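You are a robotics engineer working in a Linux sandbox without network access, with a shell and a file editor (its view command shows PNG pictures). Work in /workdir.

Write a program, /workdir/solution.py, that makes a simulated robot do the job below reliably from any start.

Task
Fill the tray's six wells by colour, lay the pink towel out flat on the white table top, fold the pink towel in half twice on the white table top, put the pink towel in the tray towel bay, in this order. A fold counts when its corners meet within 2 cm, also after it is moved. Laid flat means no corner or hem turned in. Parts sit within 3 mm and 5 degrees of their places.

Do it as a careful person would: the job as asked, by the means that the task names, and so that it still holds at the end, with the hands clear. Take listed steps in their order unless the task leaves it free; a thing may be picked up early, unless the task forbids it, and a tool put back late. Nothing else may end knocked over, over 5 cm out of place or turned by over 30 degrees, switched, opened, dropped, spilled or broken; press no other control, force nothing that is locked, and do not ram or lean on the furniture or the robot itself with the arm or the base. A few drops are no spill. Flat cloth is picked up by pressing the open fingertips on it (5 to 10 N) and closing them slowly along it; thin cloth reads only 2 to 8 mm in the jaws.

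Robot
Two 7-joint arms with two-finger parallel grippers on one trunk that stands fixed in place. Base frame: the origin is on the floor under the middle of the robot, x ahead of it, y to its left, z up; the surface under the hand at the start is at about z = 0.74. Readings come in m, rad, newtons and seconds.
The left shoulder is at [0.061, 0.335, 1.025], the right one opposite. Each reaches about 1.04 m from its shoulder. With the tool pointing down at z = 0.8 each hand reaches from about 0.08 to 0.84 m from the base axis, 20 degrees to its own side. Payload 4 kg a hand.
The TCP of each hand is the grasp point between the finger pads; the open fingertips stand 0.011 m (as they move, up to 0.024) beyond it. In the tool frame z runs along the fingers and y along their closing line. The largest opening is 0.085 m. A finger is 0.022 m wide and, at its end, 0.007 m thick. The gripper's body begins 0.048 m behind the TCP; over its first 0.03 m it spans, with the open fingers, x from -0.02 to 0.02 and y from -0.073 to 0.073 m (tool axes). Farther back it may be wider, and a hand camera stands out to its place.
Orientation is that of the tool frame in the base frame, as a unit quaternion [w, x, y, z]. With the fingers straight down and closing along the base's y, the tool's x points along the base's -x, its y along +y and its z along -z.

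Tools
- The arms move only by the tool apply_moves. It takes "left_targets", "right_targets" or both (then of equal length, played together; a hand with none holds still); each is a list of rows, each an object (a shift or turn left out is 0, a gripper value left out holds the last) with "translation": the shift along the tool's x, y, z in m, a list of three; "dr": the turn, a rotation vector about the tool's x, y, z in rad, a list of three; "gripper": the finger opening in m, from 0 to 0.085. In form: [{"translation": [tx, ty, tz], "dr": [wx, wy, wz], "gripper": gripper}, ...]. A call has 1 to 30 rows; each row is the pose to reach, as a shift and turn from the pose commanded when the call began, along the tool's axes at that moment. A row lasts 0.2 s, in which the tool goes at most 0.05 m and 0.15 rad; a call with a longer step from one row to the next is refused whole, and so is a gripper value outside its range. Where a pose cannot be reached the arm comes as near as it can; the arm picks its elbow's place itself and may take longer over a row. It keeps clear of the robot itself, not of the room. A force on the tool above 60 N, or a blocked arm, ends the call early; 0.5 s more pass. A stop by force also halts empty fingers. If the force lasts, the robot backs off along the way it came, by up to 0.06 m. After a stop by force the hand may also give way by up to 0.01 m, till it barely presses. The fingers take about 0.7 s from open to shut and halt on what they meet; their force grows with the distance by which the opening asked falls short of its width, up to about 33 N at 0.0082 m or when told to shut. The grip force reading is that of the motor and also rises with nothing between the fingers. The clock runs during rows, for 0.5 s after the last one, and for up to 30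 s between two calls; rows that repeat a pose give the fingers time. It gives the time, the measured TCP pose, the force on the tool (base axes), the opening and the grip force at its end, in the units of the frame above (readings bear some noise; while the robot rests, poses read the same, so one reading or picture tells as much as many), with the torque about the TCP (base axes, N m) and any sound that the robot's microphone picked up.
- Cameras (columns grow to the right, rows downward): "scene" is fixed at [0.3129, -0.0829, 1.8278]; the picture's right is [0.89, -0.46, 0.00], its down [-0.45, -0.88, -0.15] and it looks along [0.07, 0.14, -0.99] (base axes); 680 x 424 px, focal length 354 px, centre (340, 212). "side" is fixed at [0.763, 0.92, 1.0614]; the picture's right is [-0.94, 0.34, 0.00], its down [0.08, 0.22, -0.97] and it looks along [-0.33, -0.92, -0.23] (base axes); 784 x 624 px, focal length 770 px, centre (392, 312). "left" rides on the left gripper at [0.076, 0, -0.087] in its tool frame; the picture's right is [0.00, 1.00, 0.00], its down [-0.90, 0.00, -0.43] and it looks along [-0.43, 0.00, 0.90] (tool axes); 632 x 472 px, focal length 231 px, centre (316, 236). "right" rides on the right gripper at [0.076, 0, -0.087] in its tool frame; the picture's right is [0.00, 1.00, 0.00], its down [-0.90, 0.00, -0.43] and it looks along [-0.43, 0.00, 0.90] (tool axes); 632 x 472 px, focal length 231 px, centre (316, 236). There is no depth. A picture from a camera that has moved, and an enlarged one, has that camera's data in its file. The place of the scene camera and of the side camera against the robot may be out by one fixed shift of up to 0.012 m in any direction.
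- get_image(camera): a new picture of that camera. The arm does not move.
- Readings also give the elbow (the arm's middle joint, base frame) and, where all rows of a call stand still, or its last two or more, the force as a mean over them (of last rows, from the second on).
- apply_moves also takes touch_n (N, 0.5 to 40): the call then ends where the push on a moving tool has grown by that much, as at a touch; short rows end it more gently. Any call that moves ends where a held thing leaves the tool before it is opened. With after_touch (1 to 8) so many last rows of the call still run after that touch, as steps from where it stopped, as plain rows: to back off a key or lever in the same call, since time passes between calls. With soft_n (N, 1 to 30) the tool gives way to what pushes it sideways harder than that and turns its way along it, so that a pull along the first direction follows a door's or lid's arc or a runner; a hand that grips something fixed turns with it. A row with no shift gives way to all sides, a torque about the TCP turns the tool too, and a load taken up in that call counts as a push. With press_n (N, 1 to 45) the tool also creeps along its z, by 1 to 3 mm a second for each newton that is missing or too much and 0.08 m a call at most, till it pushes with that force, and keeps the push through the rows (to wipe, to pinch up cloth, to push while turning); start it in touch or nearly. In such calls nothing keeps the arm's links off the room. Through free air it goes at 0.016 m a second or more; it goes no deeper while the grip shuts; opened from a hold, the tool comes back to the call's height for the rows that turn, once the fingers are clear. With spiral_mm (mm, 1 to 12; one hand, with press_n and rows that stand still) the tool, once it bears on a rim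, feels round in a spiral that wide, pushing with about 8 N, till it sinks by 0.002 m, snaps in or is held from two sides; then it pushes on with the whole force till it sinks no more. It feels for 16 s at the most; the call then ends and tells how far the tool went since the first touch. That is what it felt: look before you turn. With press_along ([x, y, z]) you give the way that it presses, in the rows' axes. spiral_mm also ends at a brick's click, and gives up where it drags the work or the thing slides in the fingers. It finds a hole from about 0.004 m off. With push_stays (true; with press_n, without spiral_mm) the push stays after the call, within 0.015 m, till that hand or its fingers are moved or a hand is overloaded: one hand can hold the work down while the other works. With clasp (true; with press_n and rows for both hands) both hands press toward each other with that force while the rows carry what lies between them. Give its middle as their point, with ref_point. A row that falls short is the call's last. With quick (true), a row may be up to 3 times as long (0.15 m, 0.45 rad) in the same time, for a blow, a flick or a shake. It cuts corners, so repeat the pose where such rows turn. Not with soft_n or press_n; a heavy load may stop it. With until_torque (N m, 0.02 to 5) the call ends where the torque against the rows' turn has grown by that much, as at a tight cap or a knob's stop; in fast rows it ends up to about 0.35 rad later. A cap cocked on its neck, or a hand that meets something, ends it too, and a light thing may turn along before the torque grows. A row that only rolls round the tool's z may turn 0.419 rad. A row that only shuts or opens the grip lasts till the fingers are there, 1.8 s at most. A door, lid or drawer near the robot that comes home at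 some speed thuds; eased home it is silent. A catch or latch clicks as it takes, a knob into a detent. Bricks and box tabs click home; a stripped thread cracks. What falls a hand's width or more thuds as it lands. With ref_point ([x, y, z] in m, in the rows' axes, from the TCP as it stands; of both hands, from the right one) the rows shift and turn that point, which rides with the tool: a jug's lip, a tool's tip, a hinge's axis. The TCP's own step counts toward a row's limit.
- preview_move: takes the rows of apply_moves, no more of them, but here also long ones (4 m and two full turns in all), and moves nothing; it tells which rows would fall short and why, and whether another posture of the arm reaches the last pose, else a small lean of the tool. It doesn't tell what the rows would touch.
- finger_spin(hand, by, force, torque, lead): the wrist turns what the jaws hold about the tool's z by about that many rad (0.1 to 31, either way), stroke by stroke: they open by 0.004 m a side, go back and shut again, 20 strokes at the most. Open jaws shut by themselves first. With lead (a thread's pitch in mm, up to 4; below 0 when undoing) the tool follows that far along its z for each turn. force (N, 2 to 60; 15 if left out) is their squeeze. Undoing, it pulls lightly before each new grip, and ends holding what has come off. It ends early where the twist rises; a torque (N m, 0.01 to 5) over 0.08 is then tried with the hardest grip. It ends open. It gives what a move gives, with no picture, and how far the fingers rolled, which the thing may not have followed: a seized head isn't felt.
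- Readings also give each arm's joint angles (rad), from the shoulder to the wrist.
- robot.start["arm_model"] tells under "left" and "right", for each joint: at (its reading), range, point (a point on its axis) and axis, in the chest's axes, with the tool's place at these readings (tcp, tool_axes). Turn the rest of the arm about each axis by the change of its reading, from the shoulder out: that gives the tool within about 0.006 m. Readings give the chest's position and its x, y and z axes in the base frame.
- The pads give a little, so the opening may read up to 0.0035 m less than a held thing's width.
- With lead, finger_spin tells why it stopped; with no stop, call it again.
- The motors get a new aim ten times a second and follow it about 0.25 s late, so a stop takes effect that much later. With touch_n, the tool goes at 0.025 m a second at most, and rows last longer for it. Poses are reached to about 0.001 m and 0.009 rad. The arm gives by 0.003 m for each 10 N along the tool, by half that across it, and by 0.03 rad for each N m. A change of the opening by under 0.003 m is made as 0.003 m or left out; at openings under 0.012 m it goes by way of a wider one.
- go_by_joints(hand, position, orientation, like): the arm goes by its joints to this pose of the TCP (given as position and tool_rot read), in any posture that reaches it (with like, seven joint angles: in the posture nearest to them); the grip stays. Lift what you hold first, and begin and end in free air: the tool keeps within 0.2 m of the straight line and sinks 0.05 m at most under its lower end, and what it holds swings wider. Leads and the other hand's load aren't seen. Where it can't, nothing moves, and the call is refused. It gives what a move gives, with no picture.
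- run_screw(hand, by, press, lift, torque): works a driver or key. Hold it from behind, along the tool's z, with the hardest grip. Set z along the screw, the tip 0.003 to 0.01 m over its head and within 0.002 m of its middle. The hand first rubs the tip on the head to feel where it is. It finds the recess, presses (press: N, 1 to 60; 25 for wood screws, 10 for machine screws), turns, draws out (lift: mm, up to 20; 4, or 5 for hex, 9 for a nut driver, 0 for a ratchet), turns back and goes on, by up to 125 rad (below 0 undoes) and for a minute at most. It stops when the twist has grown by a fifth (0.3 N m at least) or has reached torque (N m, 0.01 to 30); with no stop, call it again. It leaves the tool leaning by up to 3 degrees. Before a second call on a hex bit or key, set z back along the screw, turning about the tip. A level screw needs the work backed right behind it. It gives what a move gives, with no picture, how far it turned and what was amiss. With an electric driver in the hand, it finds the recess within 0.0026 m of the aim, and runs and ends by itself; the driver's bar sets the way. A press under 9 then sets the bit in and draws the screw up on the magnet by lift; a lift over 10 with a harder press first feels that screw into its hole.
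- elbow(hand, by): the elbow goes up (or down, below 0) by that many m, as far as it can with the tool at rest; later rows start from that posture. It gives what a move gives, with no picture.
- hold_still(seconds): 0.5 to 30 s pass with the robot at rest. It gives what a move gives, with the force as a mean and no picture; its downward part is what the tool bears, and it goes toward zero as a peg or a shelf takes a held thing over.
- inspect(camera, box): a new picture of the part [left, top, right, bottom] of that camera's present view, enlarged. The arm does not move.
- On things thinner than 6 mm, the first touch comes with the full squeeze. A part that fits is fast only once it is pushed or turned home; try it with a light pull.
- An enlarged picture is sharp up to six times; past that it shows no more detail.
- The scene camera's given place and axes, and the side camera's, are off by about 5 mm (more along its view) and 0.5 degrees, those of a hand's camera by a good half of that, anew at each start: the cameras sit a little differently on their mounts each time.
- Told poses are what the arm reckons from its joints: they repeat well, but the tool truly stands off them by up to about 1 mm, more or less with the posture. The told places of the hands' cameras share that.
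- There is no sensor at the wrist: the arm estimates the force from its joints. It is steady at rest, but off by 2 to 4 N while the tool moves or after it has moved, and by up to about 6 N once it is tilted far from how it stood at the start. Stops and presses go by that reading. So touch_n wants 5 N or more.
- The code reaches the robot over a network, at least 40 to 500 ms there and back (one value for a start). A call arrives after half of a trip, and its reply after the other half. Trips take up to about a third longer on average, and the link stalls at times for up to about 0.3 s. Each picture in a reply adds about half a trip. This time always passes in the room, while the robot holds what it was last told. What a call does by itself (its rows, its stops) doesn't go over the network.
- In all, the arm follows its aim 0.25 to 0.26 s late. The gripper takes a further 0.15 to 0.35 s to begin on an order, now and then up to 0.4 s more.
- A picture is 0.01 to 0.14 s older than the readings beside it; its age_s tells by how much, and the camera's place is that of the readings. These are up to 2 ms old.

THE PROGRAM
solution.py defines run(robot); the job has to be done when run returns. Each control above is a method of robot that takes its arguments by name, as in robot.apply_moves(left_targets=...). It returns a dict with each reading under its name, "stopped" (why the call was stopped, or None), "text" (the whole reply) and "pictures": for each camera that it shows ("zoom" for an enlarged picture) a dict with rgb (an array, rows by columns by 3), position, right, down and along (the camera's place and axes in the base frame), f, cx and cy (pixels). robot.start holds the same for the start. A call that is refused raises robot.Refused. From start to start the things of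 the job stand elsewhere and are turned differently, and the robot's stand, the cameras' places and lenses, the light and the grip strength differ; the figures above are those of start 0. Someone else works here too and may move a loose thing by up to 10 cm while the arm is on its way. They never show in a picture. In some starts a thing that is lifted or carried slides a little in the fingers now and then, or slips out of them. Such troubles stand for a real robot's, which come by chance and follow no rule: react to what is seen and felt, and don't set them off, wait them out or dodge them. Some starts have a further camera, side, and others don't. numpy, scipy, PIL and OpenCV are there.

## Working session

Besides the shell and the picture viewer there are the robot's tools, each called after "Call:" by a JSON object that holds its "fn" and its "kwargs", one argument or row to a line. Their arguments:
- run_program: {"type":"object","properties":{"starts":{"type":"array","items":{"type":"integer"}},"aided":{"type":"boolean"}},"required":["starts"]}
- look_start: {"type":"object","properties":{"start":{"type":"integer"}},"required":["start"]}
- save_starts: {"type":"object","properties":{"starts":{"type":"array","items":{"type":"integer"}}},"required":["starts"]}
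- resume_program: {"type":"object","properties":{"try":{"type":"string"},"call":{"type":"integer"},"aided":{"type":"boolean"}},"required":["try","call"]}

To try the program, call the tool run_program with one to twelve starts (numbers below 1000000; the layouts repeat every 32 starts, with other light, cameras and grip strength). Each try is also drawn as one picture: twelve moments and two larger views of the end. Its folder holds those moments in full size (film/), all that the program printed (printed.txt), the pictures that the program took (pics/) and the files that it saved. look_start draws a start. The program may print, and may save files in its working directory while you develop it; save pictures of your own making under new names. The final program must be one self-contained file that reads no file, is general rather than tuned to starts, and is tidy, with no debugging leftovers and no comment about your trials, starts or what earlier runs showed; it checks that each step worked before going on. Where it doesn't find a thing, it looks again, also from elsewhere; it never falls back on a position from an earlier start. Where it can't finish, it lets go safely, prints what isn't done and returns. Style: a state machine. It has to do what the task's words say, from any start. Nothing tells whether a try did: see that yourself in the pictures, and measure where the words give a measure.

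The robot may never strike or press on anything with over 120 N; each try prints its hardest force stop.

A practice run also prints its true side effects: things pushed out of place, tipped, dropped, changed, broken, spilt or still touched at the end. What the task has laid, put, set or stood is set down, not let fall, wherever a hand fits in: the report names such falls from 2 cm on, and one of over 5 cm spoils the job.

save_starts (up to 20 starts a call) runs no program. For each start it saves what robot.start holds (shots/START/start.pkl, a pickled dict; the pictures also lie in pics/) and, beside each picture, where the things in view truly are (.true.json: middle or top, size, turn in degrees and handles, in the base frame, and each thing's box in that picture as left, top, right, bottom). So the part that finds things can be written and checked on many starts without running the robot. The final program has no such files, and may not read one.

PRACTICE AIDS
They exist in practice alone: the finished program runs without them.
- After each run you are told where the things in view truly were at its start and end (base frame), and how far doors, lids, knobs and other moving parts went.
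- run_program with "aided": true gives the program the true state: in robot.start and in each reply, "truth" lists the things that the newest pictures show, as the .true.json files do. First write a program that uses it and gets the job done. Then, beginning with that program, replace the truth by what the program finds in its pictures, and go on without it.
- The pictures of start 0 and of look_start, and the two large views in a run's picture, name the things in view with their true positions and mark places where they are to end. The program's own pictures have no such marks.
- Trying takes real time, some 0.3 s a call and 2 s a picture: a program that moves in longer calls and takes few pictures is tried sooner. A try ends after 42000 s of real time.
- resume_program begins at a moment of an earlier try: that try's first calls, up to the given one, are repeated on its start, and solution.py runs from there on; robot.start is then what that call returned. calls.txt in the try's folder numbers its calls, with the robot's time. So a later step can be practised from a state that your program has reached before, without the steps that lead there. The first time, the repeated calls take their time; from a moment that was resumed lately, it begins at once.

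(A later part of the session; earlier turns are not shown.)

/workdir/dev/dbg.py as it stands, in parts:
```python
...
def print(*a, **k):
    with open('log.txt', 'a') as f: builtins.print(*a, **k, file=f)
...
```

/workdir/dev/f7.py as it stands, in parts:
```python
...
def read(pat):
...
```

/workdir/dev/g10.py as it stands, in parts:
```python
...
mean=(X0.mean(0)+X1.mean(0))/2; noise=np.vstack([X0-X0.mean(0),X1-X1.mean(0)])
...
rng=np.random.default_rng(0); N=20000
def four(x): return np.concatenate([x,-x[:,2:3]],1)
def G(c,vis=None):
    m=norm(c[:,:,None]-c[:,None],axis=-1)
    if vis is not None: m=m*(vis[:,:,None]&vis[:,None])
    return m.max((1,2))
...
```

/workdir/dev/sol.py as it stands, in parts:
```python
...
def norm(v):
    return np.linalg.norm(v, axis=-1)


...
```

```bash
cd /workdir/dev; cat g10.py; cat g9.py; cat g8.py; cat e60.py
```

```text
import sys; sys.argv=['','101_*']; sys.path.insert(0,'../dev')
from g8 import *
import g5
F=[r for r in R if r['V']['first']]
def place(r):
    l=np.array([np.cos(r['home'][1]),np.sin(r['home'][1])]); f=np.array([l[1],-l[0]]); end=r['home'][0]-r['V']['side']*f
    b=r['after']['box']; t=r['after']['to_left']; c=np.array(list(r['after']['c'].values()))[:,:2].mean(0)-end
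    return [np.degrees(np.arctan2(t[1],t[0])-r['home'][1]),(b.mean(0)-end)@l*1000,(b.mean(0)-end)@f*1000,np.ptp(b@t)*1000,np.ptp(b@[t[1],-t[0]])*1000,c@l*1000,c@f*1000]
x=np.array([place(r) for r in F]); print('turn, centre along, far, length, width, corner',x.mean(0).round(1),x.std(0).round(1)); print(np.sort(x[:,0]).round())
X0=np.array([r['b'] for r in F]); X1=[]
for p in glob.glob('097_*/transfers.pkl'):
    for r in load(p):
        if r['variant']['first']: X1.append(rel(dict(c=r['before']['c'],to_left=r['to_left'])))
X1=np.array(X1); print('101',X0.mean(0).ravel().round(1),X0.std(0).ravel().round(1)); print('097',X1.mean(0).ravel().round(1),X1.std(0).ravel().round(1))
mean=(X0.mean(0)+X1.mean(0))/2; noise=np.vstack([X0-X0.mean(0),X1-X1.mean(0)])
D=[r for r in R if r['V']['first']]*2+[r for r in R if not r['V']['first'] and r['V']['W']>.07 and r['b'][0,0]>-11 and r['g0']<24]
print(len(D)); d=np.array([r['d'].reshape(3,2) for r in D]); w=np.array([r['ws'][1] for r in D])
rng=np.random.default_rng(0); N=20000
def four(x): return np.concatenate([x,-x[:,2:3]],1)
def G(c,vis=None):
    m=norm(c[:,:,None]-c[:,None],axis=-1)
    if vis is not None: m=m*(vis[:,:,None]&vis[:,None])
    return m.max((1,2))
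def run(sa,sf,lim,lim2,pro=3,skew=0):
    x=mean+noise[rng.integers(len(noise),size=N)]+rng.normal(0,1,(N,3,2)); x[:,:2]+=[sa,sf]; x[:,0,0]+=skew/2; x[:,1,0]-=skew/2; x[:,2,0]+=skew/2
    ok=G(four(x)+rng.normal(0,1.3,(N,4,2)))<lim
    k=rng.integers(len(d),size=N); y=four(x+d[k]+rng.normal(0,1.2,(N,3,2)))
    vis=np.ones((N,4),bool)
    for i in (0,1): vis[:,i]=np.all([(y[:,i]-y[:,j]).max(1)>pro for j in range(i+1,4)],0)
    acc=ok&(w[k]>0.0103)&(G(y+rng.normal(0,1.0,(N,4,2)),vis)<lim2)
    c=y; mirror=np.max([norm(c[:,i]-c[:,j],axis=1) for i,j in((0,1),(2,3),(0,3),(1,2))],0)
    return ok.mean(),acc.sum()/ok.sum(),(G(y)[acc]>20).mean(),(mirror[acc]>20).mean()
for lim,lim2,pro in((17,18.5,3),(17,18.5,9),(19,18.5,3)):
  print('lim',lim,lim2,'protrusion',pro)
  for sa in(-1,2,5):
    print(' sa',sa,' | '.join('sf%2d ok%.2f acc%.2f bad%.3f/%.3f'%(sf,*run(sa,sf,lim,lim2,pro)) for sf in(-3,0,3)))
for skew in(-3,0,3): print('skew',skew,np.round(run(2,0,17,18.5,3,skew),3))
import sys; sys.argv=['','101_*']; sys.path.insert(0,'../dev')
from g8 import *
import g5
S=[r for r in R if r['g0']<28]
if 1:
  for r in sorted(S,key=lambda r:r['ws'][1]):
    if np.abs(r['d']).max()>11 or r['ws'][1]<0.0108: V=r['V']; print('s%.0f W%.0f L%.2f d%d'%(V['side']*1000,V['W']*1000,V['lay'],V['drag']),'F' if V['first'] else ' ',*['%.1f'%(w*1000) for w in r['ws']],'before',r['b'].ravel().round().astype(int),'d',r['d'].round().astype(int),'gap %.0f %.0f'%(r['g0'],r['g1']))
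  print(np.sort([r['ws'][1]*1000 for r in S]).round(1)[::4])
  print('turn',[ (k,np.round([np.mean(x),np.std(x)],1).tolist()) for k in (0.022,0.035,0.048) for x in [[np.degrees(np.arctan2(r['after']['to_left'][1],r['after']['to_left'][0])-r['home'][1]) for r in S if r['V']['side']==k and r['V']['drag']==0]]])
  def mv(r):
      l=np.array([np.cos(r['home'][1]),np.sin(r['home'][1])]); f=np.array([l[1],-l[0]]); b=r['after']['box']-r['home'][0]; c=np.array(list(r['after']['c'].values()))[:,:2].mean(0)-r['home'][0]
      return np.array([c@l,c@f,(b@l).min(),(b@l).max(),(b@f).min(),(b@f).max(),r['after']['top']-.74])*1000
  for k in (0.022,0.035,0.048):
    for fi in (0,1):
      x=np.array([mv(r) for r in S if r['V']['side']==k and r['V']['drag']==0 and r['V']['first']==fi])
      if len(x): print(k,fi,len(x),x.mean(0).round(),x.std(0).round(1))
import sys; sys.path.insert(0,'../dev')
from g5 import load, gap, glob, np, norm
def rel(s):
    c=s['c']; l=s['to_left']; f=np.array([l[1],-l[0]]); m=(c['Bl'][:2]+c['Tl'][:2])/2
    return np.array([[(c[k][:2]-m)@-l,(c[k][:2]-m)@f] for k in ('Br','Tr','Tl')])*1000
R=[]
for p in sorted(glob.glob(sys.argv[1]+'/transfers.pkl')):
    for r in load(p):
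        r['b']=rel(r['before']); r['a']=rel(r['after']); r['d']=(r['a']-r['b']).ravel(); r['g0']=gap(r['before']['c']); r['g1']=gap(r['after']['c']); R.append(r)
def stat(name,S):
    if not S: return
    d=np.array([r['d'] for r in S]); mad=1.48*np.median(np.abs(d-np.median(d,0)),0)
    print('%-14s n%3d med'%(name,len(S)),' '.join('%5.1f'%x for x in np.median(d,0)),' mad',' '.join('%4.1f'%x for x in mad),' sd',' '.join('%4.1f'%x for x in d.std(0)),'big %d'%(np.abs(d).max(1)>12).sum(),'dgap %.1f'%np.median([r['g1']-r['g0'] for r in S]))
if __name__=='__main__':
    S=[r for r in R if r['g0']<28]
    stat('all',S); stat('first',[r for r in S if r['V']['first']])
    for k in sys.argv[2:]:
        for v in sorted({r['V'][k] for r in S if not r['V']['first']}): stat(f'{k} {v}',[r for r in S if r['V'][k]==v and not r['V']['first']])
TIME_LIMIT = 2050
def hook2(gap): return 0.0 if gap < 0.024 else gap
BASE = dict(W=0.072, gap=0.009, side=0.035, lean=0.24, F=16, lift=LIFT, opening=0.085, shift=[-0.010, 0.006])
def corners2():
    ROBOT.get_image(camera='scene'); return TC()
def frame(f):
    box = np.array(ROBOT.truth['pink towel']['corners'])[:, :2]
    d = unit(np.roll(box, 1, 0) - box); f.to_left = d[(d @ f.to_left).argmax()]; f.to_far = -left_of(f.to_left)
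    return box
def offsets(c, f):
    m = c['Bl'][:2]; cs = np.array(list(c.values()))[:, :2]
    return 'gap %2.0f |' % (norm(cs[:, None] - cs).max() * 1000) + ' '.join('%3.0f,%3.0f' % ((c[k][:2] - m) @ -f.to_left * 1000, (c[k][:2] - m) @ f.to_far * 1000) for k in ('Br', 'Tr', 'Tl'))
def state(f):
    box = frame(f); t = ROBOT.truth['pink towel']
    return dict(c=TC(), box=box, to_left=f.to_left, top=t['top_z'], open=t['lies_open'])
def transfer(f, V, home):
    arms, cloth, hand = JOB.arms, JOB.cloth, 'right'
    rec = dict(before=state(f), V=V, home=home); c = TC(); cs = np.array(list(c.values()))[:, :2]; before = offsets(c, f); a0 = angle_of(f.to_left)
    corner = cs.mean(0); W = V['W']; u = f.to_left
    hem = corner - V['side'] * f.to_far
    middle = hem + (((cs - corner) @ u).min() - V['gap'] + W / 2) * u
    yaw = nearest_turn(closing_yaw(u), arms.middle_yaw(hand, hem), math.pi)
    cloth.nip({hand: arms.leant_into_reach(hand, tips_at(middle, f.table_z + 2 * LAYER, yaw, V['lean'] * u, W))}, W, V['F'])
    ws = [arms.width(hand)]
    turn = nearest_turn(home[1] - a0, 0); u2 = turn_about(UP * turn)[:2, :2] @ u; end = home[0] + V['side'] * left_of(u2)
    L = V['lay']; path = ((0.105, 0.19, L), (0.110, 0.135, L), (0.122, 0.108, L), (0.100, 0.078, L), (0.076, 0.052, L), (0.060, 0.032, 0.7), (0.050, 0.022, 0.3))
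    if V['drag']: path = path[:2] + ((0.128, 0.108, L), (0.100, 0.078, L), (0.072, 0.055, L), (0.050, 0.036, 0.7), (0.036, 0.024, 0.3))
    lift = [tips_at(hem + d * u, f.table_z + z, yaw, ln * u) for d, z, ln in V['lift']]
    lay = [tips_at(end + a * u2, f.table_z + z, yaw + turn, lean * u2) for a, z, lean in path]
    arms.go(cloth.within_reach({hand: lift + [lift[-1].towards(lay[0], k / 4) for k in range(1, 5)]}), speed=0.18, rest=2)
    ws.append(arms.width(hand))
    arms.go(cloth.within_reach({hand: lay[1:]}), speed=0.1); ws.append(arms.width(hand))
    arms.go({hand: arms.aim[hand].but(grip=V['opening'], by=at_height(V['shift'][0] * u2, V['shift'][1]))})
    arms.go(cloth.within_reach({hand: [arms.aim[hand].but(by=-0.04 * arms.aim[hand].rot[:, 2]), arms.aim[hand].but(by=UP * 0.10)]}))
    c = corners2(); rec.update(after=state(f), ws=ws); cs = np.array(list(c.values()))[:, :2]
    with open('transfers.pkl', 'ab') as o: pickle.dump(rec, o)
    print('T', 'F' if V['first'] else ' ', 's%.0f W%.0f L%.2f d%d' % (V['side'] * 1000, W * 1000, L, V['drag']), before, ' => ', offsets(c, f), ' w', *['%.1f' % (w * 1000) for w in ws])
    return norm(cs[:, None] - cs).max()
DONE = [0]
def stow(f):
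    rng = np.random.default_rng(int(JOB.arms.reading['time'] * 1000))
    JOB.cloth.fly({'left': JOB.cloth.aside('left')})
    c = corners2(); frame(f); home = np.array(list(c.values()))[:, :2].mean(0), angle_of(f.to_left); first = True
    while JOB.arms.reading['time'] < TIME_LIMIT and DONE[0] < 22:
        DONE[0] += 1
        V = dict(BASE, first=first, lay=0.9, drag=0)
        if not first: V.update(side=rng.choice([0.022, 0.035, 0.048]), W=rng.choice([0.064, 0.074]), lay=rng.choice([0.8, 1.05]), drag=int(rng.integers(2)))
        first = False
        if transfer(f, V, home) > 0.038:
            f.cloth.towel_at = home[0] + TOWEL_SIDE / 4 * (f.to_left - f.to_far)
            raise Setback('spoiled')
    raise SystemExit
Folder.stow = stow
def run(robot):
    global JOB, ROBOT
    ROBOT = Spy(robot)
    JOB = Job(ROBOT)
    with contextlib.suppress(SystemExit): JOB.run()
```

```bash
cd /workdir/runs; cat > ../dev/g11.py <<'EOF'
import io, contextlib
with contextlib.redirect_stdout(io.StringIO()):
    exec(open('../dev/g10.py').read())
md=np.median(d,0); print(md)
def run2(sa,sf,lim,lim2,lim3,pro=3):
    x=mean+noise[rng.integers(len(noise),size=N)]+rng.normal(0,1,(N,3,2)); x[:,:2]+=[sa,sf]
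    xe=four(x)+rng.normal(0,1.3,(N,4,2)); ok=G(xe)<lim
    k=rng.integers(len(d),size=N); y=four(x+d[k]+rng.normal(0,1.2,(N,3,2)))
    vis=np.ones((N,4),bool)
    for i in (0,1): vis[:,i]=np.all([(y[:,i]-y[:,j]).max(1)>pro for j in range(i+1,4)],0)
    ye=y+rng.normal(0,1.0,(N,4,2))
    pred=ye.copy(); pred[:,:2]=xe[:,:2]-xe[:,2:].mean(1,keepdims=True)+ye[:,2:].mean(1,keepdims=True)+md[:2]
    pred=np.where(vis[:,:,None],ye,pred)
    acc=ok&(w[k]>0.0103)&(G(ye,vis)<lim2)&(G(pred)<lim3)
    mirror=np.max([norm(y[:,i]-y[:,j],axis=1) for i,j in((0,1),(2,3),(0,3),(1,2))],0)
    return ok.mean(),acc.sum()/ok.sum(),(G(y)[acc]>20).mean(),(G(y)[acc]>21).mean(),(mirror[acc]>20).mean()
N=60000
for sa,sf in((0,0),(2,0),(2,2),(4,2)):
  for lim in (17,18,19):
    print(sa,sf,lim,' | '.join('l3 %d ok%.2f acc%.2f bad%.3f/%.3f/%.3f'%(l3,*run2(sa,sf,lim,18.5,l3)) for l3 in(18,20,99)))
for l2 in (17,17.5,18,18.5,19): print(l2,np.round(run2(2,0,18,l2,99),3))
EOF
python3 ../dev/g11.py
```

```text
[[-2.15466001 -1.51444749]
 [-2.06475052  1.88875814]
 [-1.38872328 -0.58039708]]
0 0 17 l3 18 ok0.64 acc0.68 bad0.084/0.057/0.040 | l3 20 ok0.64 acc0.73 bad0.091/0.063/0.044 | l3 99 ok0.64 acc0.73 bad0.095/0.065/0.047
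0 0 18 l3 18 ok0.74 acc0.66 bad0.083/0.056/0.041 | l3 20 ok0.75 acc0.71 bad0.094/0.062/0.045 | l3 99 ok0.75 acc0.72 bad0.096/0.066/0.047
0 0 19 l3 18 ok0.84 acc0.64 bad0.087/0.060/0.042 | l3 20 ok0.83 acc0.69 bad0.096/0.065/0.046 | l3 99 ok0.83 acc0.70 bad0.103/0.070/0.049
2 0 17 l3 18 ok0.61 acc0.67 bad0.062/0.041/0.034 | l3 20 ok0.61 acc0.71 bad0.068/0.045/0.037 | l3 99 ok0.61 acc0.72 bad0.070/0.046/0.038
2 0 18 l3 18 ok0.73 acc0.65 bad0.064/0.043/0.035 | l3 20 ok0.74 acc0.70 bad0.071/0.047/0.037 | l3 99 ok0.73 acc0.70 bad0.072/0.047/0.041
2 0 19 l3 18 ok0.83 acc0.63 bad0.063/0.040/0.035 | l3 20 ok0.83 acc0.68 bad0.074/0.049/0.040 | l3 99 ok0.83 acc0.69 bad0.077/0.050/0.042
2 2 17 l3 18 ok0.60 acc0.64 bad0.050/0.031/0.026 | l3 20 ok0.61 acc0.69 bad0.057/0.036/0.027 | l3 99 ok0.61 acc0.69 bad0.059/0.039/0.031
2 2 18 l3 18 ok0.73 acc0.62 bad0.050/0.031/0.024 | l3 20 ok0.73 acc0.66 bad0.062/0.039/0.030 | l3 99 ok0.73 acc0.67 bad0.061/0.038/0.032
2 2 19 l3 18 ok0.82 acc0.60 bad0.053/0.033/0.027 | l3 20 ok0.82 acc0.65 bad0.059/0.037/0.030 | l3 99 ok0.82 acc0.66 bad0.064/0.040/0.032
4 2 17 l3 18 ok0.52 acc0.62 bad0.038/0.023/0.020 | l3 20 ok0.52 acc0.66 bad0.045/0.026/0.025 | l3 99 ok0.52 acc0.67 bad0.046/0.026/0.025
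4 2 18 l3 18 ok0.66 acc0.60 bad0.040/0.023/0.021 | l3 20 ok0.65 acc0.64 bad0.045/0.026/0.024 | l3 99 ok0.65 acc0.64 bad0.050/0.029/0.028
4 2 19 l3 18 ok0.77 acc0.58 bad0.040/0.024/0.021 | l3 20 ok0.77 acc0.63 bad0.049/0.027/0.026 | l3 99 ok0.77 acc0.63 bad0.048/0.029/0.026
17 [0.734 0.599 0.059 0.039 0.032]
17.5 [0.734 0.637 0.063 0.042 0.035]
18 [0.731 0.669 0.067 0.045 0.036]
18.5 [0.731 0.699 0.073 0.047 0.039]
19 [0.735 0.724 0.084 0.054 0.047]
```

```bash
cd /workdir/dev; cp -r src src_ctx15; cat src/40_wells.py
```

```text
# ------------------------------------------------------------------ filling the wells

PAD_DEPTH = 0.012       # from the fingertips to the middle of the hold
APPROACH_GAP = 0.014    # how much wider than a part the jaws are as they come down
RELEASE_GAP = 0.007
SQUEEZES = (0.004, 0.0075)      # by how much the jaws are told to close past a part, first and if that is weak
FIRM_GRIP = 15.0
TILTS = (0.0, -0.15, 0.15, -0.3, 0.3, -0.42)
TRAVEL_HEIGHT = 0.165   # of the TCP over the table; the fingers clear every part
UPRIGHT = 0.06          # the largest tilt of a seated part
LEAN_IN_WELL = 0.095    # the tilt at which the top-heavy roller can come to rest in its well


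def hold_pose(kind, foot, yaw, tilt):
    """The pose that holds a standing part, tilted about the jaws' closing line."""
    pose = Pose(foot, yaw, tilt * heading(yaw))
    return pose.but(by=UP * kind.grip_at - pose.rot[:, 2] * (tip_length(kind.grip_width) - PAD_DEPTH))


def risk(clearance):
    return 30 * np.exp(-np.minimum(clearance, 0.03) / 0.002)


class Holds:
    """The reachable poses that hold a part at a place, and what each of them risks."""

    def __init__(self, arms, hand, part, gap, others, clutter, any_spin=True):
        kind = part.kind
        middle = arms.middle_yaw(hand, part.foot)
        first, count = (0.0, 24) if any_spin else (angle_of(part.rot[:, 0]), 2)
        yaws = [nearest_turn(first + 2 * math.pi * k / count, middle) for k in range(count)]
        options = [(tilt, hold_pose(kind, part.foot, yaw, tilt)) for yaw in yaws for tilt in TILTS]
        options = [(tilt, pose) for tilt, pose in options
                   if arms.reaches(hand, pose) and arms.reaches(hand, pose.but(by=UP * 0.06))]
        self.tilts = np.array([tilt for tilt, _ in options])
        self.poses = [pose for _, pose in options]

        def clearances(points):
            points = points[norm((points - part.foot)[:, :2]) < 0.14]
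            return np.array([pose.clearance(kind.grip_width + gap, points).min(initial=1.0) for pose in self.poses])
        self.own_cost = (np.abs(self.tilts) + 0.1 * np.array([pose.yaw - middle for pose in self.poses]) ** 2
                         + 0.1 * risk(clearances(clutter)))
        self.risks = {colour: risk(clearances(points)) for colour, points in others.items()}

    def best(self, present, tilt):
        """The cost and the pose of the best hold at a tilt, among the parts that are present."""
        costs = self.own_cost + sum(self.risks[colour] for colour in present if colour in self.risks)
        costs = np.where(self.tilts == tilt, costs, 1e6)
        return (costs.min(), self.poses[costs.argmin()]) if self.poses else (1e6, None)


class WellFiller:
    """The states that bring the parts to their wells."""

    def __init__(self, arms, eyes):
        self.arms, self.eyes = arms, eyes
        self.hand = "left"
        self.tray = None
        self.loose = {}             # the parts on the table, by colour
        self.seated = {}            # the turn of each part that is in its well
        self.clutter = np.zeros((0, 3))
        self.target = None          # the colour in work
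        self.take_at = self.set_at = self.tilt = None
        self.held = None            # the part in the hand, in the tool's frame
        self.insertions = 0         # tried since the part was taken
        self.leaning = None         # the roller, if it was seen to lean in its well

    # -- looking

    def in_well(self, colour):
        return Part(KINDS[colour], self.tray.seat(colour), self.seated.get(colour, np.eye(3)))

    def lookouts(self):
        """Views of the table from one place after another."""
        for x, y, lean in ((0.42, 0.22, 0.0), (0.66, 0.25, 0.3), (0.50, 0.45, 0.1), (0.52, 0.0, 0.2)):
            yaw = nearest_turn(math.pi, self.arms.middle_yaw(self.hand, (x, y)))
            pose = Pose((x, y, self.eyes.table_z + 0.33), yaw, (lean, 0.0))
            self.travel(self.arms.leant_into_reach(self.hand, pose))
            yield self.eyes.look(self.hand)

    def travel(self, pose, height=TRAVEL_HEIGHT):
        """Goes up, across and down to a pose."""
        arms, hand, level = self.arms, self.hand, self.eyes.table_z + height

        def path():
            ends = [arms.leant_into_reach(hand, p.but(z=level)) if p.xyz[2] < level else p for p in (arms.aim[hand], pose)]
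            across = [arms.leant_into_reach(hand, ends[0].towards(ends[1], k / 6)) for k in range(1, 6)]
            far = norm(pose.xyz - arms.aim[hand].xyz) > 0.1
            return {hand: [ends[0].but(), *(across if far else []), ends[1], pose]}
        arms.cross([hand], path)

    def places_near(self, middle, reach, step=0.004):
        feet = at_height(grid(middle[:2] - reach, middle[:2] + reach, step).reshape(-1, 2), self.eyes.table_z)
        return feet[~self.tray.covers(feet)]

    def locate_tray(self):
        """Finds the tray, and learns from its rings how the hand's camera sits."""
        views = []
        for view in self.lookouts():
            views.append(view)
            tray = find_tray(views, self.eyes.table_z)
            if tray:
                break
        else:
            raise Setback("the tray is not in sight")
        middle = tray.rings().mean(0)
        views = []
        for turn in (-1.6, 0.0, 1.6):
            pose = Pose(at_height(middle, self.eyes.table_z + TRAVEL_HEIGHT), self.arms.middle_yaw(self.hand, middle) + turn)
            self.travel(self.arms.leant_into_reach(self.hand, pose.but(by=-0.025 * pose.rot[:, 0])))
            views.append(self.eyes.close_up(self.eyes.look(self.hand), self.hand, tray.rings(), margin=25))
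        mount, tray, misfit = calibrate(views, tray)
        if misfit > 0.0003:
            raise Setback("the views of the rings do not agree")
        self.eyes.mount[self.hand], self.tray = mount, tray
        note('mount', mount * 1000, misfit, tray.top, 'cam-tcp', (views[-1].told_place - self.arms.pose(self.hand).xyz - self.arms.pose(self.hand).rot @ [.0763, 0, -.087]) * 1000)
        return "survey"

    def follow_tray(self, views):
        """Brings the tray's place up to date; says whether it was seen."""
        for view in views:
            for guess in (self.tray, find_tray([view], self.eyes.table_z, self.tray.wells)):
                if guess:
                    tray, share = guess.followed(view)
                    if share > 0.5:
                        self.tray = tray
                        return True
        return False

    def survey(self):
        """Finds the parts that are not yet in their wells."""
        views = []
        wanted = [colour for colour in KINDS if colour not in self.seated]
        for view in self.lookouts():
            views.append(view)
            if len(views) > 1:
                self.follow_tray(views)
                for seen in views:
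                    self.hide_wells(seen)
                feet = self.places_near(np.array([0.6, 0.15]), np.array([0.38, 0.45]))
                found = {colour: find_standing(views, KINDS[colour], feet) for colour in wanted}
                self.loose = {colour: part for colour, part in found.items() if part}
                if len(self.loose) == len(wanted):
                    break
        note('found', {c: terr(p) for c, p in self.loose.items()})
        self.map_clutter(views)
        return "choose"

    def map_clutter(self, views):
        """Notes where the towel and the wooden things are, to keep the fingers off them."""
        places = grid((0.2, -0.3), (0.98, 0.6), 0.006).reshape(-1, 2)
        for part in self.loose.values():
            places = places[norm(places - part.foot[:2]) > part.kind.radius + 0.006]
        table_z = self.eyes.table_z
        self.clutter = np.vstack([at_height(places[plan_map(views, colour, places, table_z + seen_at) > 0.7], table_z + top)
                                  for colour, seen_at, top in (("wood", 0.024, 0.024), ("pink", 0.015, 0.04))])

    # -- planning

    def holds(self, colour):
        """The holds on a part where it stands and in its well."""
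        loose = {c: part.surface() for c, part in self.loose.items() if c != colour}
        seats = {c: self.in_well(c).surface() for c in KINDS if c != colour}
        nothing = np.zeros((0, 3))
        part = self.loose[colour]
        return (Holds(self.arms, self.hand, part, APPROACH_GAP, loose,
                      np.vstack([self.clutter, *(seats[c] for c in self.seated)]), not part.kind.has_head),
                Holds(self.arms, self.hand, self.in_well(colour), RELEASE_GAP, seats,
                      np.vstack([nothing, *loose.values()])))

    @staticmethod
    def best_transfer(holds, loose, seated):
        """The cost of the best way to move a part, the poses that take and set it, and their tilt."""
        ways = [(holds[0].best(loose, tilt), holds[1].best(seated, tilt), tilt) for tilt in TILTS]
        take, put, tilt = min(ways, key=lambda way: way[0][0] + way[1][0])
        return take[0] + put[0], take[1], put[1], tilt

    def choose(self):
        """Picks the part to go on with, from the order that leaves the fingers most room."""
        if len(self.seated) == len(KINDS):
            return "check wells"
        if not self.loose:
            self.target = next(colour for colour in KINDS if colour not in self.seated)
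            return "search"
        holds = {colour: self.holds(colour) for colour in self.loose}

        @functools.cache
        def best_order(left):
            if not left:
                return 0.0, None
            seated = set(KINDS) - left - (set(KINDS) - set(self.loose) - set(self.seated))
            return min((self.best_transfer(holds[c], left, seated)[0] + best_order(left - {c})[0]
                        + 0.01 * len(left) * KINDS[c].height, c) for c in left)
        self.target = best_order(frozenset(self.loose))[1]
        self.plan(holds[self.target])
        return "approach"

    def plan(self, holds):
        cost, self.take_at, self.set_at, self.tilt = self.best_transfer(holds, self.loose, self.seated)
        if cost >= 1e6:
            raise Setback(f"the {self.target} part is out of reach")

    # -- moving a part

    def sight_target(self, reach):
        """Finds the target anew, in an enlarged picture. Returns the whole view and how far it has moved."""
        before = self.loose[self.target]
        whole = self.eyes.look(self.hand)
        self.hide_wells(whole)
        part = find_standing([whole], before.kind, self.places_near(before.foot, reach, 0.003))
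        if part is None:
            raise Setback(f"the {self.target} part is no longer where it was")
        view = self.eyes.close_up(whole, self.hand, np.vstack(part.pieces()))
        sight = at_height(unit((part.foot - view.place)[:2]), 0.0)
        part, share = part.best_fitted(view, shifts(LEVEL, 0.005) + turns([UP], 0.3 * part.kind.has_head),
                                       np.outer([0, -0.007, 0.007], sight))
        if share < 0.3:
            raise Setback(f"the {self.target} part's outline is not clear")
        note('sight', self.target, part.foot, share, terr(part))
        self.loose[self.target] = part
        return whole, norm(part.foot - before.foot)

    def approach(self):
        """Goes over the target and takes a closer look at it and at its neighbours."""
        kind = KINDS[self.target]
        height = max(TRAVEL_HEIGHT, kind.height + 0.07)
        over = self.take_at.but(z=self.eyes.table_z + height, grip=kind.grip_width + APPROACH_GAP)
        self.travel(self.arms.leant_into_reach(self.hand, over))
        whole, moved = self.sight_target(0.13)
        for colour, part in self.loose.items():
            if colour != self.target and norm(part.foot - self.loose[self.target].foot) < 0.16:
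                self.loose[colour] = find_standing([whole], part.kind, self.places_near(part.foot, 0.12)) or part
        self.plan(self.holds(self.target))
        return "approach" if moved > 0.03 else "grasp"

    def grasp(self):
        """Comes down round the target, closes on it and notes how it sits in the hand."""
        arms, hand, kind = self.arms, self.hand, KINDS[self.target]
        above = UP * (kind.height - kind.grip_at + PAD_DEPTH + 0.018)
        self.travel(self.take_at.but(by=above), max(TRAVEL_HEIGHT, kind.height + 0.07))
        if self.sight_target(0.03)[1] > 0.008:
            return "approach"
        part = self.loose[self.target]
        yaw = nearest_turn(angle_of(part.rot[:, 0]), self.take_at.yaw, math.pi) if kind.has_head else self.take_at.yaw
        pose = hold_pose(kind, part.foot, yaw, self.tilt)
        arms.go({hand: pose.but(by=above - UP * 0.008)})
        arms.go({hand: pose}, touch_n=7)
        self.close_on(kind.grip_width)
        pose = arms.pose(hand)
        self.held = Part(kind, (part.foot - pose.xyz) @ pose.rot * [1, 0, 1], pose.rot.T @ part.rot)
        self.insertions = 0
        del self.loose[self.target]
        return "carry"

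    def close_on(self, width):
        """Closes the jaws on a part of a known width till the grip is firm."""
        for squeeze in SQUEEZES:
            self.arms.grip(self.hand, width - squeeze)
            note('grip', self.arms.width(self.hand) - width, self.arms.reading[self.hand + "_grasp_force"])
            if self.arms.reading[self.hand + "_grasp_force"] > FIRM_GRIP:
                break
        if not self.has_part() or self.arms.width(self.hand) > width + 0.004:
            raise Setback(f"the jaws missed the {self.target} part")

    def has_part(self):
        return self.arms.width(self.hand) > self.arms.opening[self.hand] + 0.0012

    def carried(self, pose):
        return Part(self.held.kind, pose.xyz + pose.rot @ self.held.foot, pose.rot @ self.held.rot)

    def upright_at(self, foot):
        """The pose that holds the carried part upright with its foot at a place."""
        rot = raising(self.carried(self.set_at).rot[:, 2]) @ self.set_at.rot
        return Pose.of(foot - rot @ self.held.foot, rot, self.set_at.yaw)

    def headroom(self, start, end):
        """The height over the table at which a carried part's foot clears what is on its way."""
        way = np.linspace(start[:2], end[:2], 20)
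        parts = [*self.loose.values(), *map(self.in_well, self.seated)]
        tops = [p.at(p.kind.height)[2] - self.eyes.table_z for p in parts if norm(way - p.foot[:2]).min() < 0.12]
        return max([0.065, *tops]) + 0.02

    def carry(self):
        """Takes the part to a place just beyond its well, from which the camera sees both apart."""
        part, well = self.carried(self.arms.pose(self.hand)), self.tray.well(self.target)
        beyond = well[:2] + (1.7 * part.kind.radius + 0.003) * heading(self.set_at.yaw)
        pose = self.upright_at(at_height(beyond, self.eyes.table_z + self.headroom(part.foot, well)))
        self.travel(self.arms.leant_into_reach(self.hand, pose), pose.xyz[2] - self.eyes.table_z)
        if self.sight_well() > 0.015:
            seats = {c: self.in_well(c).surface() for c in self.seated}
            holds = Holds(self.arms, self.hand, self.in_well(self.target), RELEASE_GAP, seats, np.zeros((0, 3)))
            self.set_at = holds.best(self.seated, self.tilt)[1] or self.set_at
            return "carry"
        return "insert"

    def sight_well(self):
        """Measures the part in the hand and the tray in one picture. Returns how far the well has moved."""
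        if not self.has_part():
            raise Setback(f"the {self.target} part has slipped out")
        pose, before = self.arms.pose(self.hand), self.tray.well(self.target)
        part = self.carried(pose)
        whole = self.eyes.look(self.hand)
        self.hide_parts(whole, part)
        if not self.follow_tray([whole]):
            raise Setback("the tray is no longer where it was")
        view = self.eyes.close_up(whole, self.hand, np.vstack([*part.pieces(), self.tray.ring(self.target, 0.012)]))
        across, closing, pivot = at_height(heading(pose.yaw), 0.0), pose.rot[:, 1], part.rot[:, 2] * part.kind.grip_at
        freedoms = (shifts([across], 0.003) + shifts([closing], 0.0015) + shifts([UP], 0.0005)
                    + turns([closing], 0.06, pivot) + turns([across], 0.04 if part.kind.has_head else 0.005, pivot))
        swings = np.outer([0, -0.07, 0.07] if part.kind.has_head else [0], across)
        fitted, share = part.best_fitted(view, freedoms, np.outer([0, -0.007, 0.007], across), swings)
        note('held', self.target, (fitted.foot - part.foot) * 1000, 'share', share, 'tilt', math.degrees(fitted.tilt), terr(fitted))
        if share > 0.25:
            part = fitted
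            self.held = Part(part.kind, (part.foot - pose.xyz) @ pose.rot, pose.rot.T @ part.rot)
        self.hide_parts(view, part)
        tray, share = self.tray.fitted(view, 0.003)
        if share > 0.4:
            self.tray = tray
        return norm(self.tray.well(self.target) - before)

    def hide_parts(self, view, *more):
        for part in (*map(self.in_well, self.seated), *more):
            view.hide(part.pieces() + part.cap(), 2)

    def hide_wells(self, view):
        view.hide([self.tray.ring(colour, 0.003) for colour in KINDS])
        self.hide_parts(view)

    def insert(self):
        """Lowers the part into its well, feeling for the floor. A touch on the rim tells anew how
        far the foot stands out of the jaws."""
        arms, hand = self.arms, self.hand
        well, seat = self.tray.well(self.target), self.tray.seat(self.target)
        over = self.upright_at(at_height(well, self.carried(arms.aim[hand]).foot[2]))
        arms.go({hand: [arms.leant_into_reach(hand, over), self.upright_at(well + UP * 0.022)]}, speed=0.15, rest=1)
        touched = arms.move({hand: self.upright_at(seat - UP * 0.008)}, touch_n=7)
        if not self.has_part():
            raise Setback(f"the {self.target} part has slipped out")
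        pose = arms.pose(hand)
        rise = self.carried(pose).foot[2] - well[2]
        note('rise', rise * 1000, touched and touched[:60], terr(self.carried(pose)))
        if rise < -0.008:
            return "release"
        self.held.foot += pose.rot.T @ UP * (-0.0005 - rise)
        self.insertions += 1
        if self.insertions == 4:
            raise Setback(f"the {self.target} part does not go into its well")
        return "carry"

    def release(self):
        """Lets go of the part on the floor of its well and withdraws."""
        arms, hand, colour = self.arms, self.hand, self.target
        spin = angle_of(self.carried(arms.pose(hand)).rot[:, 0])
        arms.grip(hand, KINDS[colour].grip_width + RELEASE_GAP)
        self.held = None
        self.seated[colour] = turn_about(UP * spin)
        arms.go({hand: arms.aim[hand].but(by=UP * 0.06)}, speed=0.15)
        return "choose"

    # -- checking

    def well_views(self):
        """Enlarged pictures of the row of wells from three sides."""
        views = []
        for turn in (-1.3, 0.0, 1.3):
            middle = self.tray.rings().mean(0)
            pose = Pose(at_height(middle, self.eyes.table_z + 0.22), self.arms.middle_yaw(self.hand, middle) + turn)
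            self.travel(self.arms.leant_into_reach(self.hand, pose.but(by=0.04 * pose.rot[:, 0])))
            points = np.vstack([piece for colour in KINDS for piece in self.in_well(colour).pieces()])
            views.append(self.eyes.close_up(self.eyes.look(self.hand), self.hand, points))
        return views

    def sits(self, colour, views):
        """Whether the views show a part upright on the floor of its well. Notes it as seated or not."""
        kind, seat = KINDS[colour], self.tray.seat(colour)
        self.seated.pop(colour, None)
        views = [view.without([piece for other in map(self.in_well, self.seated) for piece in other.pieces() + other.cap()
                               if norm(other.foot - view.place) < norm(seat - view.place) + 0.005]) for view in views]
        freedoms = shifts(LEVEL, 0.001) + shifts([UP], 0.003) + turns(LEVEL, 0.03) + turns([UP], 0.3 * kind.has_head)
        spins = np.arange(8) * math.pi / 8 if kind.has_head else [0.0]
        guesses = [Part(kind, foot, turn_about(UP * spin)) for foot in (seat, self.tray.well(colour)) for spin in spins]
        if kind.has_head:
            guesses += [guess.turned(lean, 0.008) for guess in guesses[:8] for lean in at_height(LEAN_IN_WELL * CIRCLE[::6], 0.0)]
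        part, share = max((guess.fitted(views, freedoms, 0.004, above=self.tray.top[2] + 0.004) for guess in guesses),
                          key=lambda fit: fit[1])
        note('sits', colour, share, (part.foot - seat) * 1000, math.degrees(part.tilt))
        in_well = share > 0.3 and (np.abs(part.foot - seat) < [0.003, 0.003, 0.006]).all()
        self.leaning = part if in_well and kind.has_head and part.tilt >= UPRIGHT else None
        if in_well and part.tilt < UPRIGHT:
            self.seated[colour] = turn_about(UP * angle_of(part.rot[:, 0]))
        return colour in self.seated

    def sight_tray(self):
        """Brings the tray's place up to date from the first lookout that shows enough of its rings."""
        for view in self.lookouts():
            self.hide_parts(view)
            if self.follow_tray([view]):
                return

    def check(self):
        """Sees that every part sits in its well."""
        self.sight_tray()
        views = self.well_views()
        stash('wells', views=views, tray=self.tray, seated=self.seated)
        for self.target in KINDS:
            if not self.sits(self.target, views):
                raise Setback(f"the {self.target} part does not sit in its well")
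```

```bash
cd /workdir/dev; sed -n 1,110p src/30_things.py; cat build.py
```

```text
# ------------------------------------------------------------------ the parts and the tray

@dataclass(frozen=True)
class Kind:
    """A part's shape: radii at heights above its foot, as far as it has its colour."""
    colour: str
    profile: tuple
    height: float
    grip_at: float      # height of the place that is taken between the pads
    plain_at: tuple     # heights without a label
    label_at: float = None

    @property
    def radius(self):
        return max(r for r, _ in self.profile)

    @property
    def has_head(self):
        return self.colour == "purple"

    @property
    def flat_top(self):
        return self.profile[-1][1] == self.height

    @property
    def grip_width(self):
        return 2 * (HEAD_RADIUS if self.has_head else self.radius)


HEAD_RADIUS, HEAD_AT, HEAD_HALF = 0.009, 0.104, 0.025
HEAD_PROFILE = ((0.005, -0.018), (0.009, -0.014), (0.009, 0.014), (0.005, 0.018))
KINDS = {k.colour: k for k in (
    Kind("green", ((.026, 0), (.027, .001), (.027, .045), (.026, .046)), .046, .037, (.008, .025, .042)),
    Kind("orange", ((.019, 0), (.020, .001), (.020, .0485), (.0185, .050)), .050, .038, (.006, .040, .048), .028),
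    Kind("black", ((.0155, 0), (.0165, .001), (.0165, .0505), (.015, .052)), .052, .039, (.007, .042, .050), .0295),
    Kind("red", ((.010, 0), (.011, .001), (.011, .0595), (.009, .062)), .062, .044, (.008, .045, .058), .030),
    Kind("blue", ((.013, 0), (.014, .001), (.014, .062), (.012, .069)), .086, .050, (.006, .016, .056), .039),
    Kind("purple", ((.005, 0), (.006, .001), (.006, .088)), .113, .091, (.030, .050, .070, .104)))}

TRAY_HEIGHT = 0.024
TRAY_FLOOR = 0.005
RING_WIDTH = 0.006
TRAY_HALF = np.array([0.109, 0.152])    # along the row of wells, and from the bay to the wells
BAY_SHIFT = -0.044
BAY_HALF = 0.101
CIRCLE = heading(np.linspace(0, 2 * math.pi, 48, endpoint=False))


class Part:
    """A part at a place; the z of rot is its axis, the x that of the roller's head."""

    def __init__(self, kind, foot, rot=np.eye(3)):
        self.kind, self.foot, self.rot = kind, np.array(foot, float), rot

    def at(self, height):
        return self.foot + height * self.rot[:, 2]

    @property
    def tilt(self):
        return math.acos(np.clip(self.rot[2, 2], -1, 1))

    def unlike(self, other):
        """Whether another part of this kind is turned so that its outline is clearly another."""
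        alike = np.diag(self.rot.T @ other.rot)
        return (min(alike[2], abs(alike[0])) if self.kind.has_head else abs(alike[2])) < 0.95

    def pieces(self):
        pieces = [np.vstack([at_height(CIRCLE * r, z) for r, z in self.kind.profile])]
        if self.kind.has_head:
            head = np.vstack([at_height(CIRCLE * r, x) for r, x in HEAD_PROFILE])
            pieces.append(head[:, [2, 0, 1]] + UP * HEAD_AT)
        return [self.foot + p @ self.rot.T for p in pieces]

    def cap(self):
        """The piece that stands on the coloured body, if there is one."""
        radius, body_top = self.kind.profile[-1]
        if self.kind.has_head or self.kind.flat_top:
            return []
        return [self.foot + np.vstack([at_height(CIRCLE * radius, z) for z in (body_top, self.kind.height)]) @ self.rot.T]

    def surface(self):
        """Points all over the part and under its overhang, for keeping clear of it."""
        kind = self.kind
        heights = np.linspace(0, kind.height, round(kind.height / 0.008))
        points = [at_height(CIRCLE[::3] * kind.radius, z) for z in heights]
        if kind.has_head:
            points += [at_height(CIRCLE[::12] * HEAD_RADIUS, x)[:, [2, 0, 1]] + UP * z
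                       for x in np.linspace(-HEAD_HALF, HEAD_HALF, 7) for z in (HEAD_AT, 0.08, 0.055)]
        return self.foot + np.vstack(points) @ self.rot.T

    def fitted(self, views, freedoms, reach, above=0.0):
        """The part as its outline above a level fits the pictures best, and the share of it that fits."""
        def outline(view, foot, rot):
            part = Part(self.kind, foot, rot)
            points, normals = silhouette(view, part.pieces(), part.cap())
            return [(self.kind.colour, points[points[:, 2] > above], normals[points[:, 2] > above])]
        foot, rot, share = fit_outline(views, outline, self.foot, self.rot, freedoms, reach)
        return Part(self.kind, foot, rot), share

    def turned(self, rotvec, height):
        """The part, turned about the place on its axis at a height."""
        rot = turn_about(rotvec) @ self.rot
        return Part(self.kind, self.at(height) - height * rot[:, 2], rot)

    def best_fitted(self, view, freedoms, offsets, swings=np.zeros((1, 3))):
        """The best of several fits that begin at offsets from here, and swung about the place of the grip."""
        fits = [Part(self.kind, self.foot + offset, self.rot).turned(swing, self.kind.grip_at).fitted([view], freedoms, 0.005)
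                for offset in offsets for swing in swings]
        return max(fits, key=lambda fit: fit[1] - 8 * norm(fit[0].foot - self.foot))
import glob,sys,ast
src=''.join(open(f).read() for f in sorted(glob.glob('/workdir/dev/src/*.py')))
open('/workdir/dev/sol.py','w').write(src)
DEBUG={'note','terr','keep','stash','peek','tell','ident','hook'}
def strip(src):
    lines=src.split('\n'); drop=set()
    for n in ast.walk(ast.parse(src)):
        if isinstance(n,(ast.Expr,ast.Assign)) and isinstance(n.value,ast.Call) and isinstance(n.value.func,ast.Name) and n.value.func.id in DEBUG:
            drop|=set(range(n.lineno-1,n.end_lineno))
    out='\n'.join(l for i,l in enumerate(lines) if i not in drop).replace('hook2(gap)','gap')
    ast.parse(out)
    for n in ast.walk(ast.parse(out)):
        if isinstance(n,ast.Name) and n.id in DEBUG|{'hook2'}: print('LEFT',n.id,n.lineno)
    return out
open('/workdir/dev/final.py','w').write(strip(src))
if sys.argv[1:]==['final']:
    open('/workdir/solution.py','w').write(strip(src))
elif len(sys.argv)>1:
    open('/workdir/solution.py','w').write(src+''.join('\n\n'+open('/workdir/dev/'+a).read() for a in sys.argv[1:]))
```

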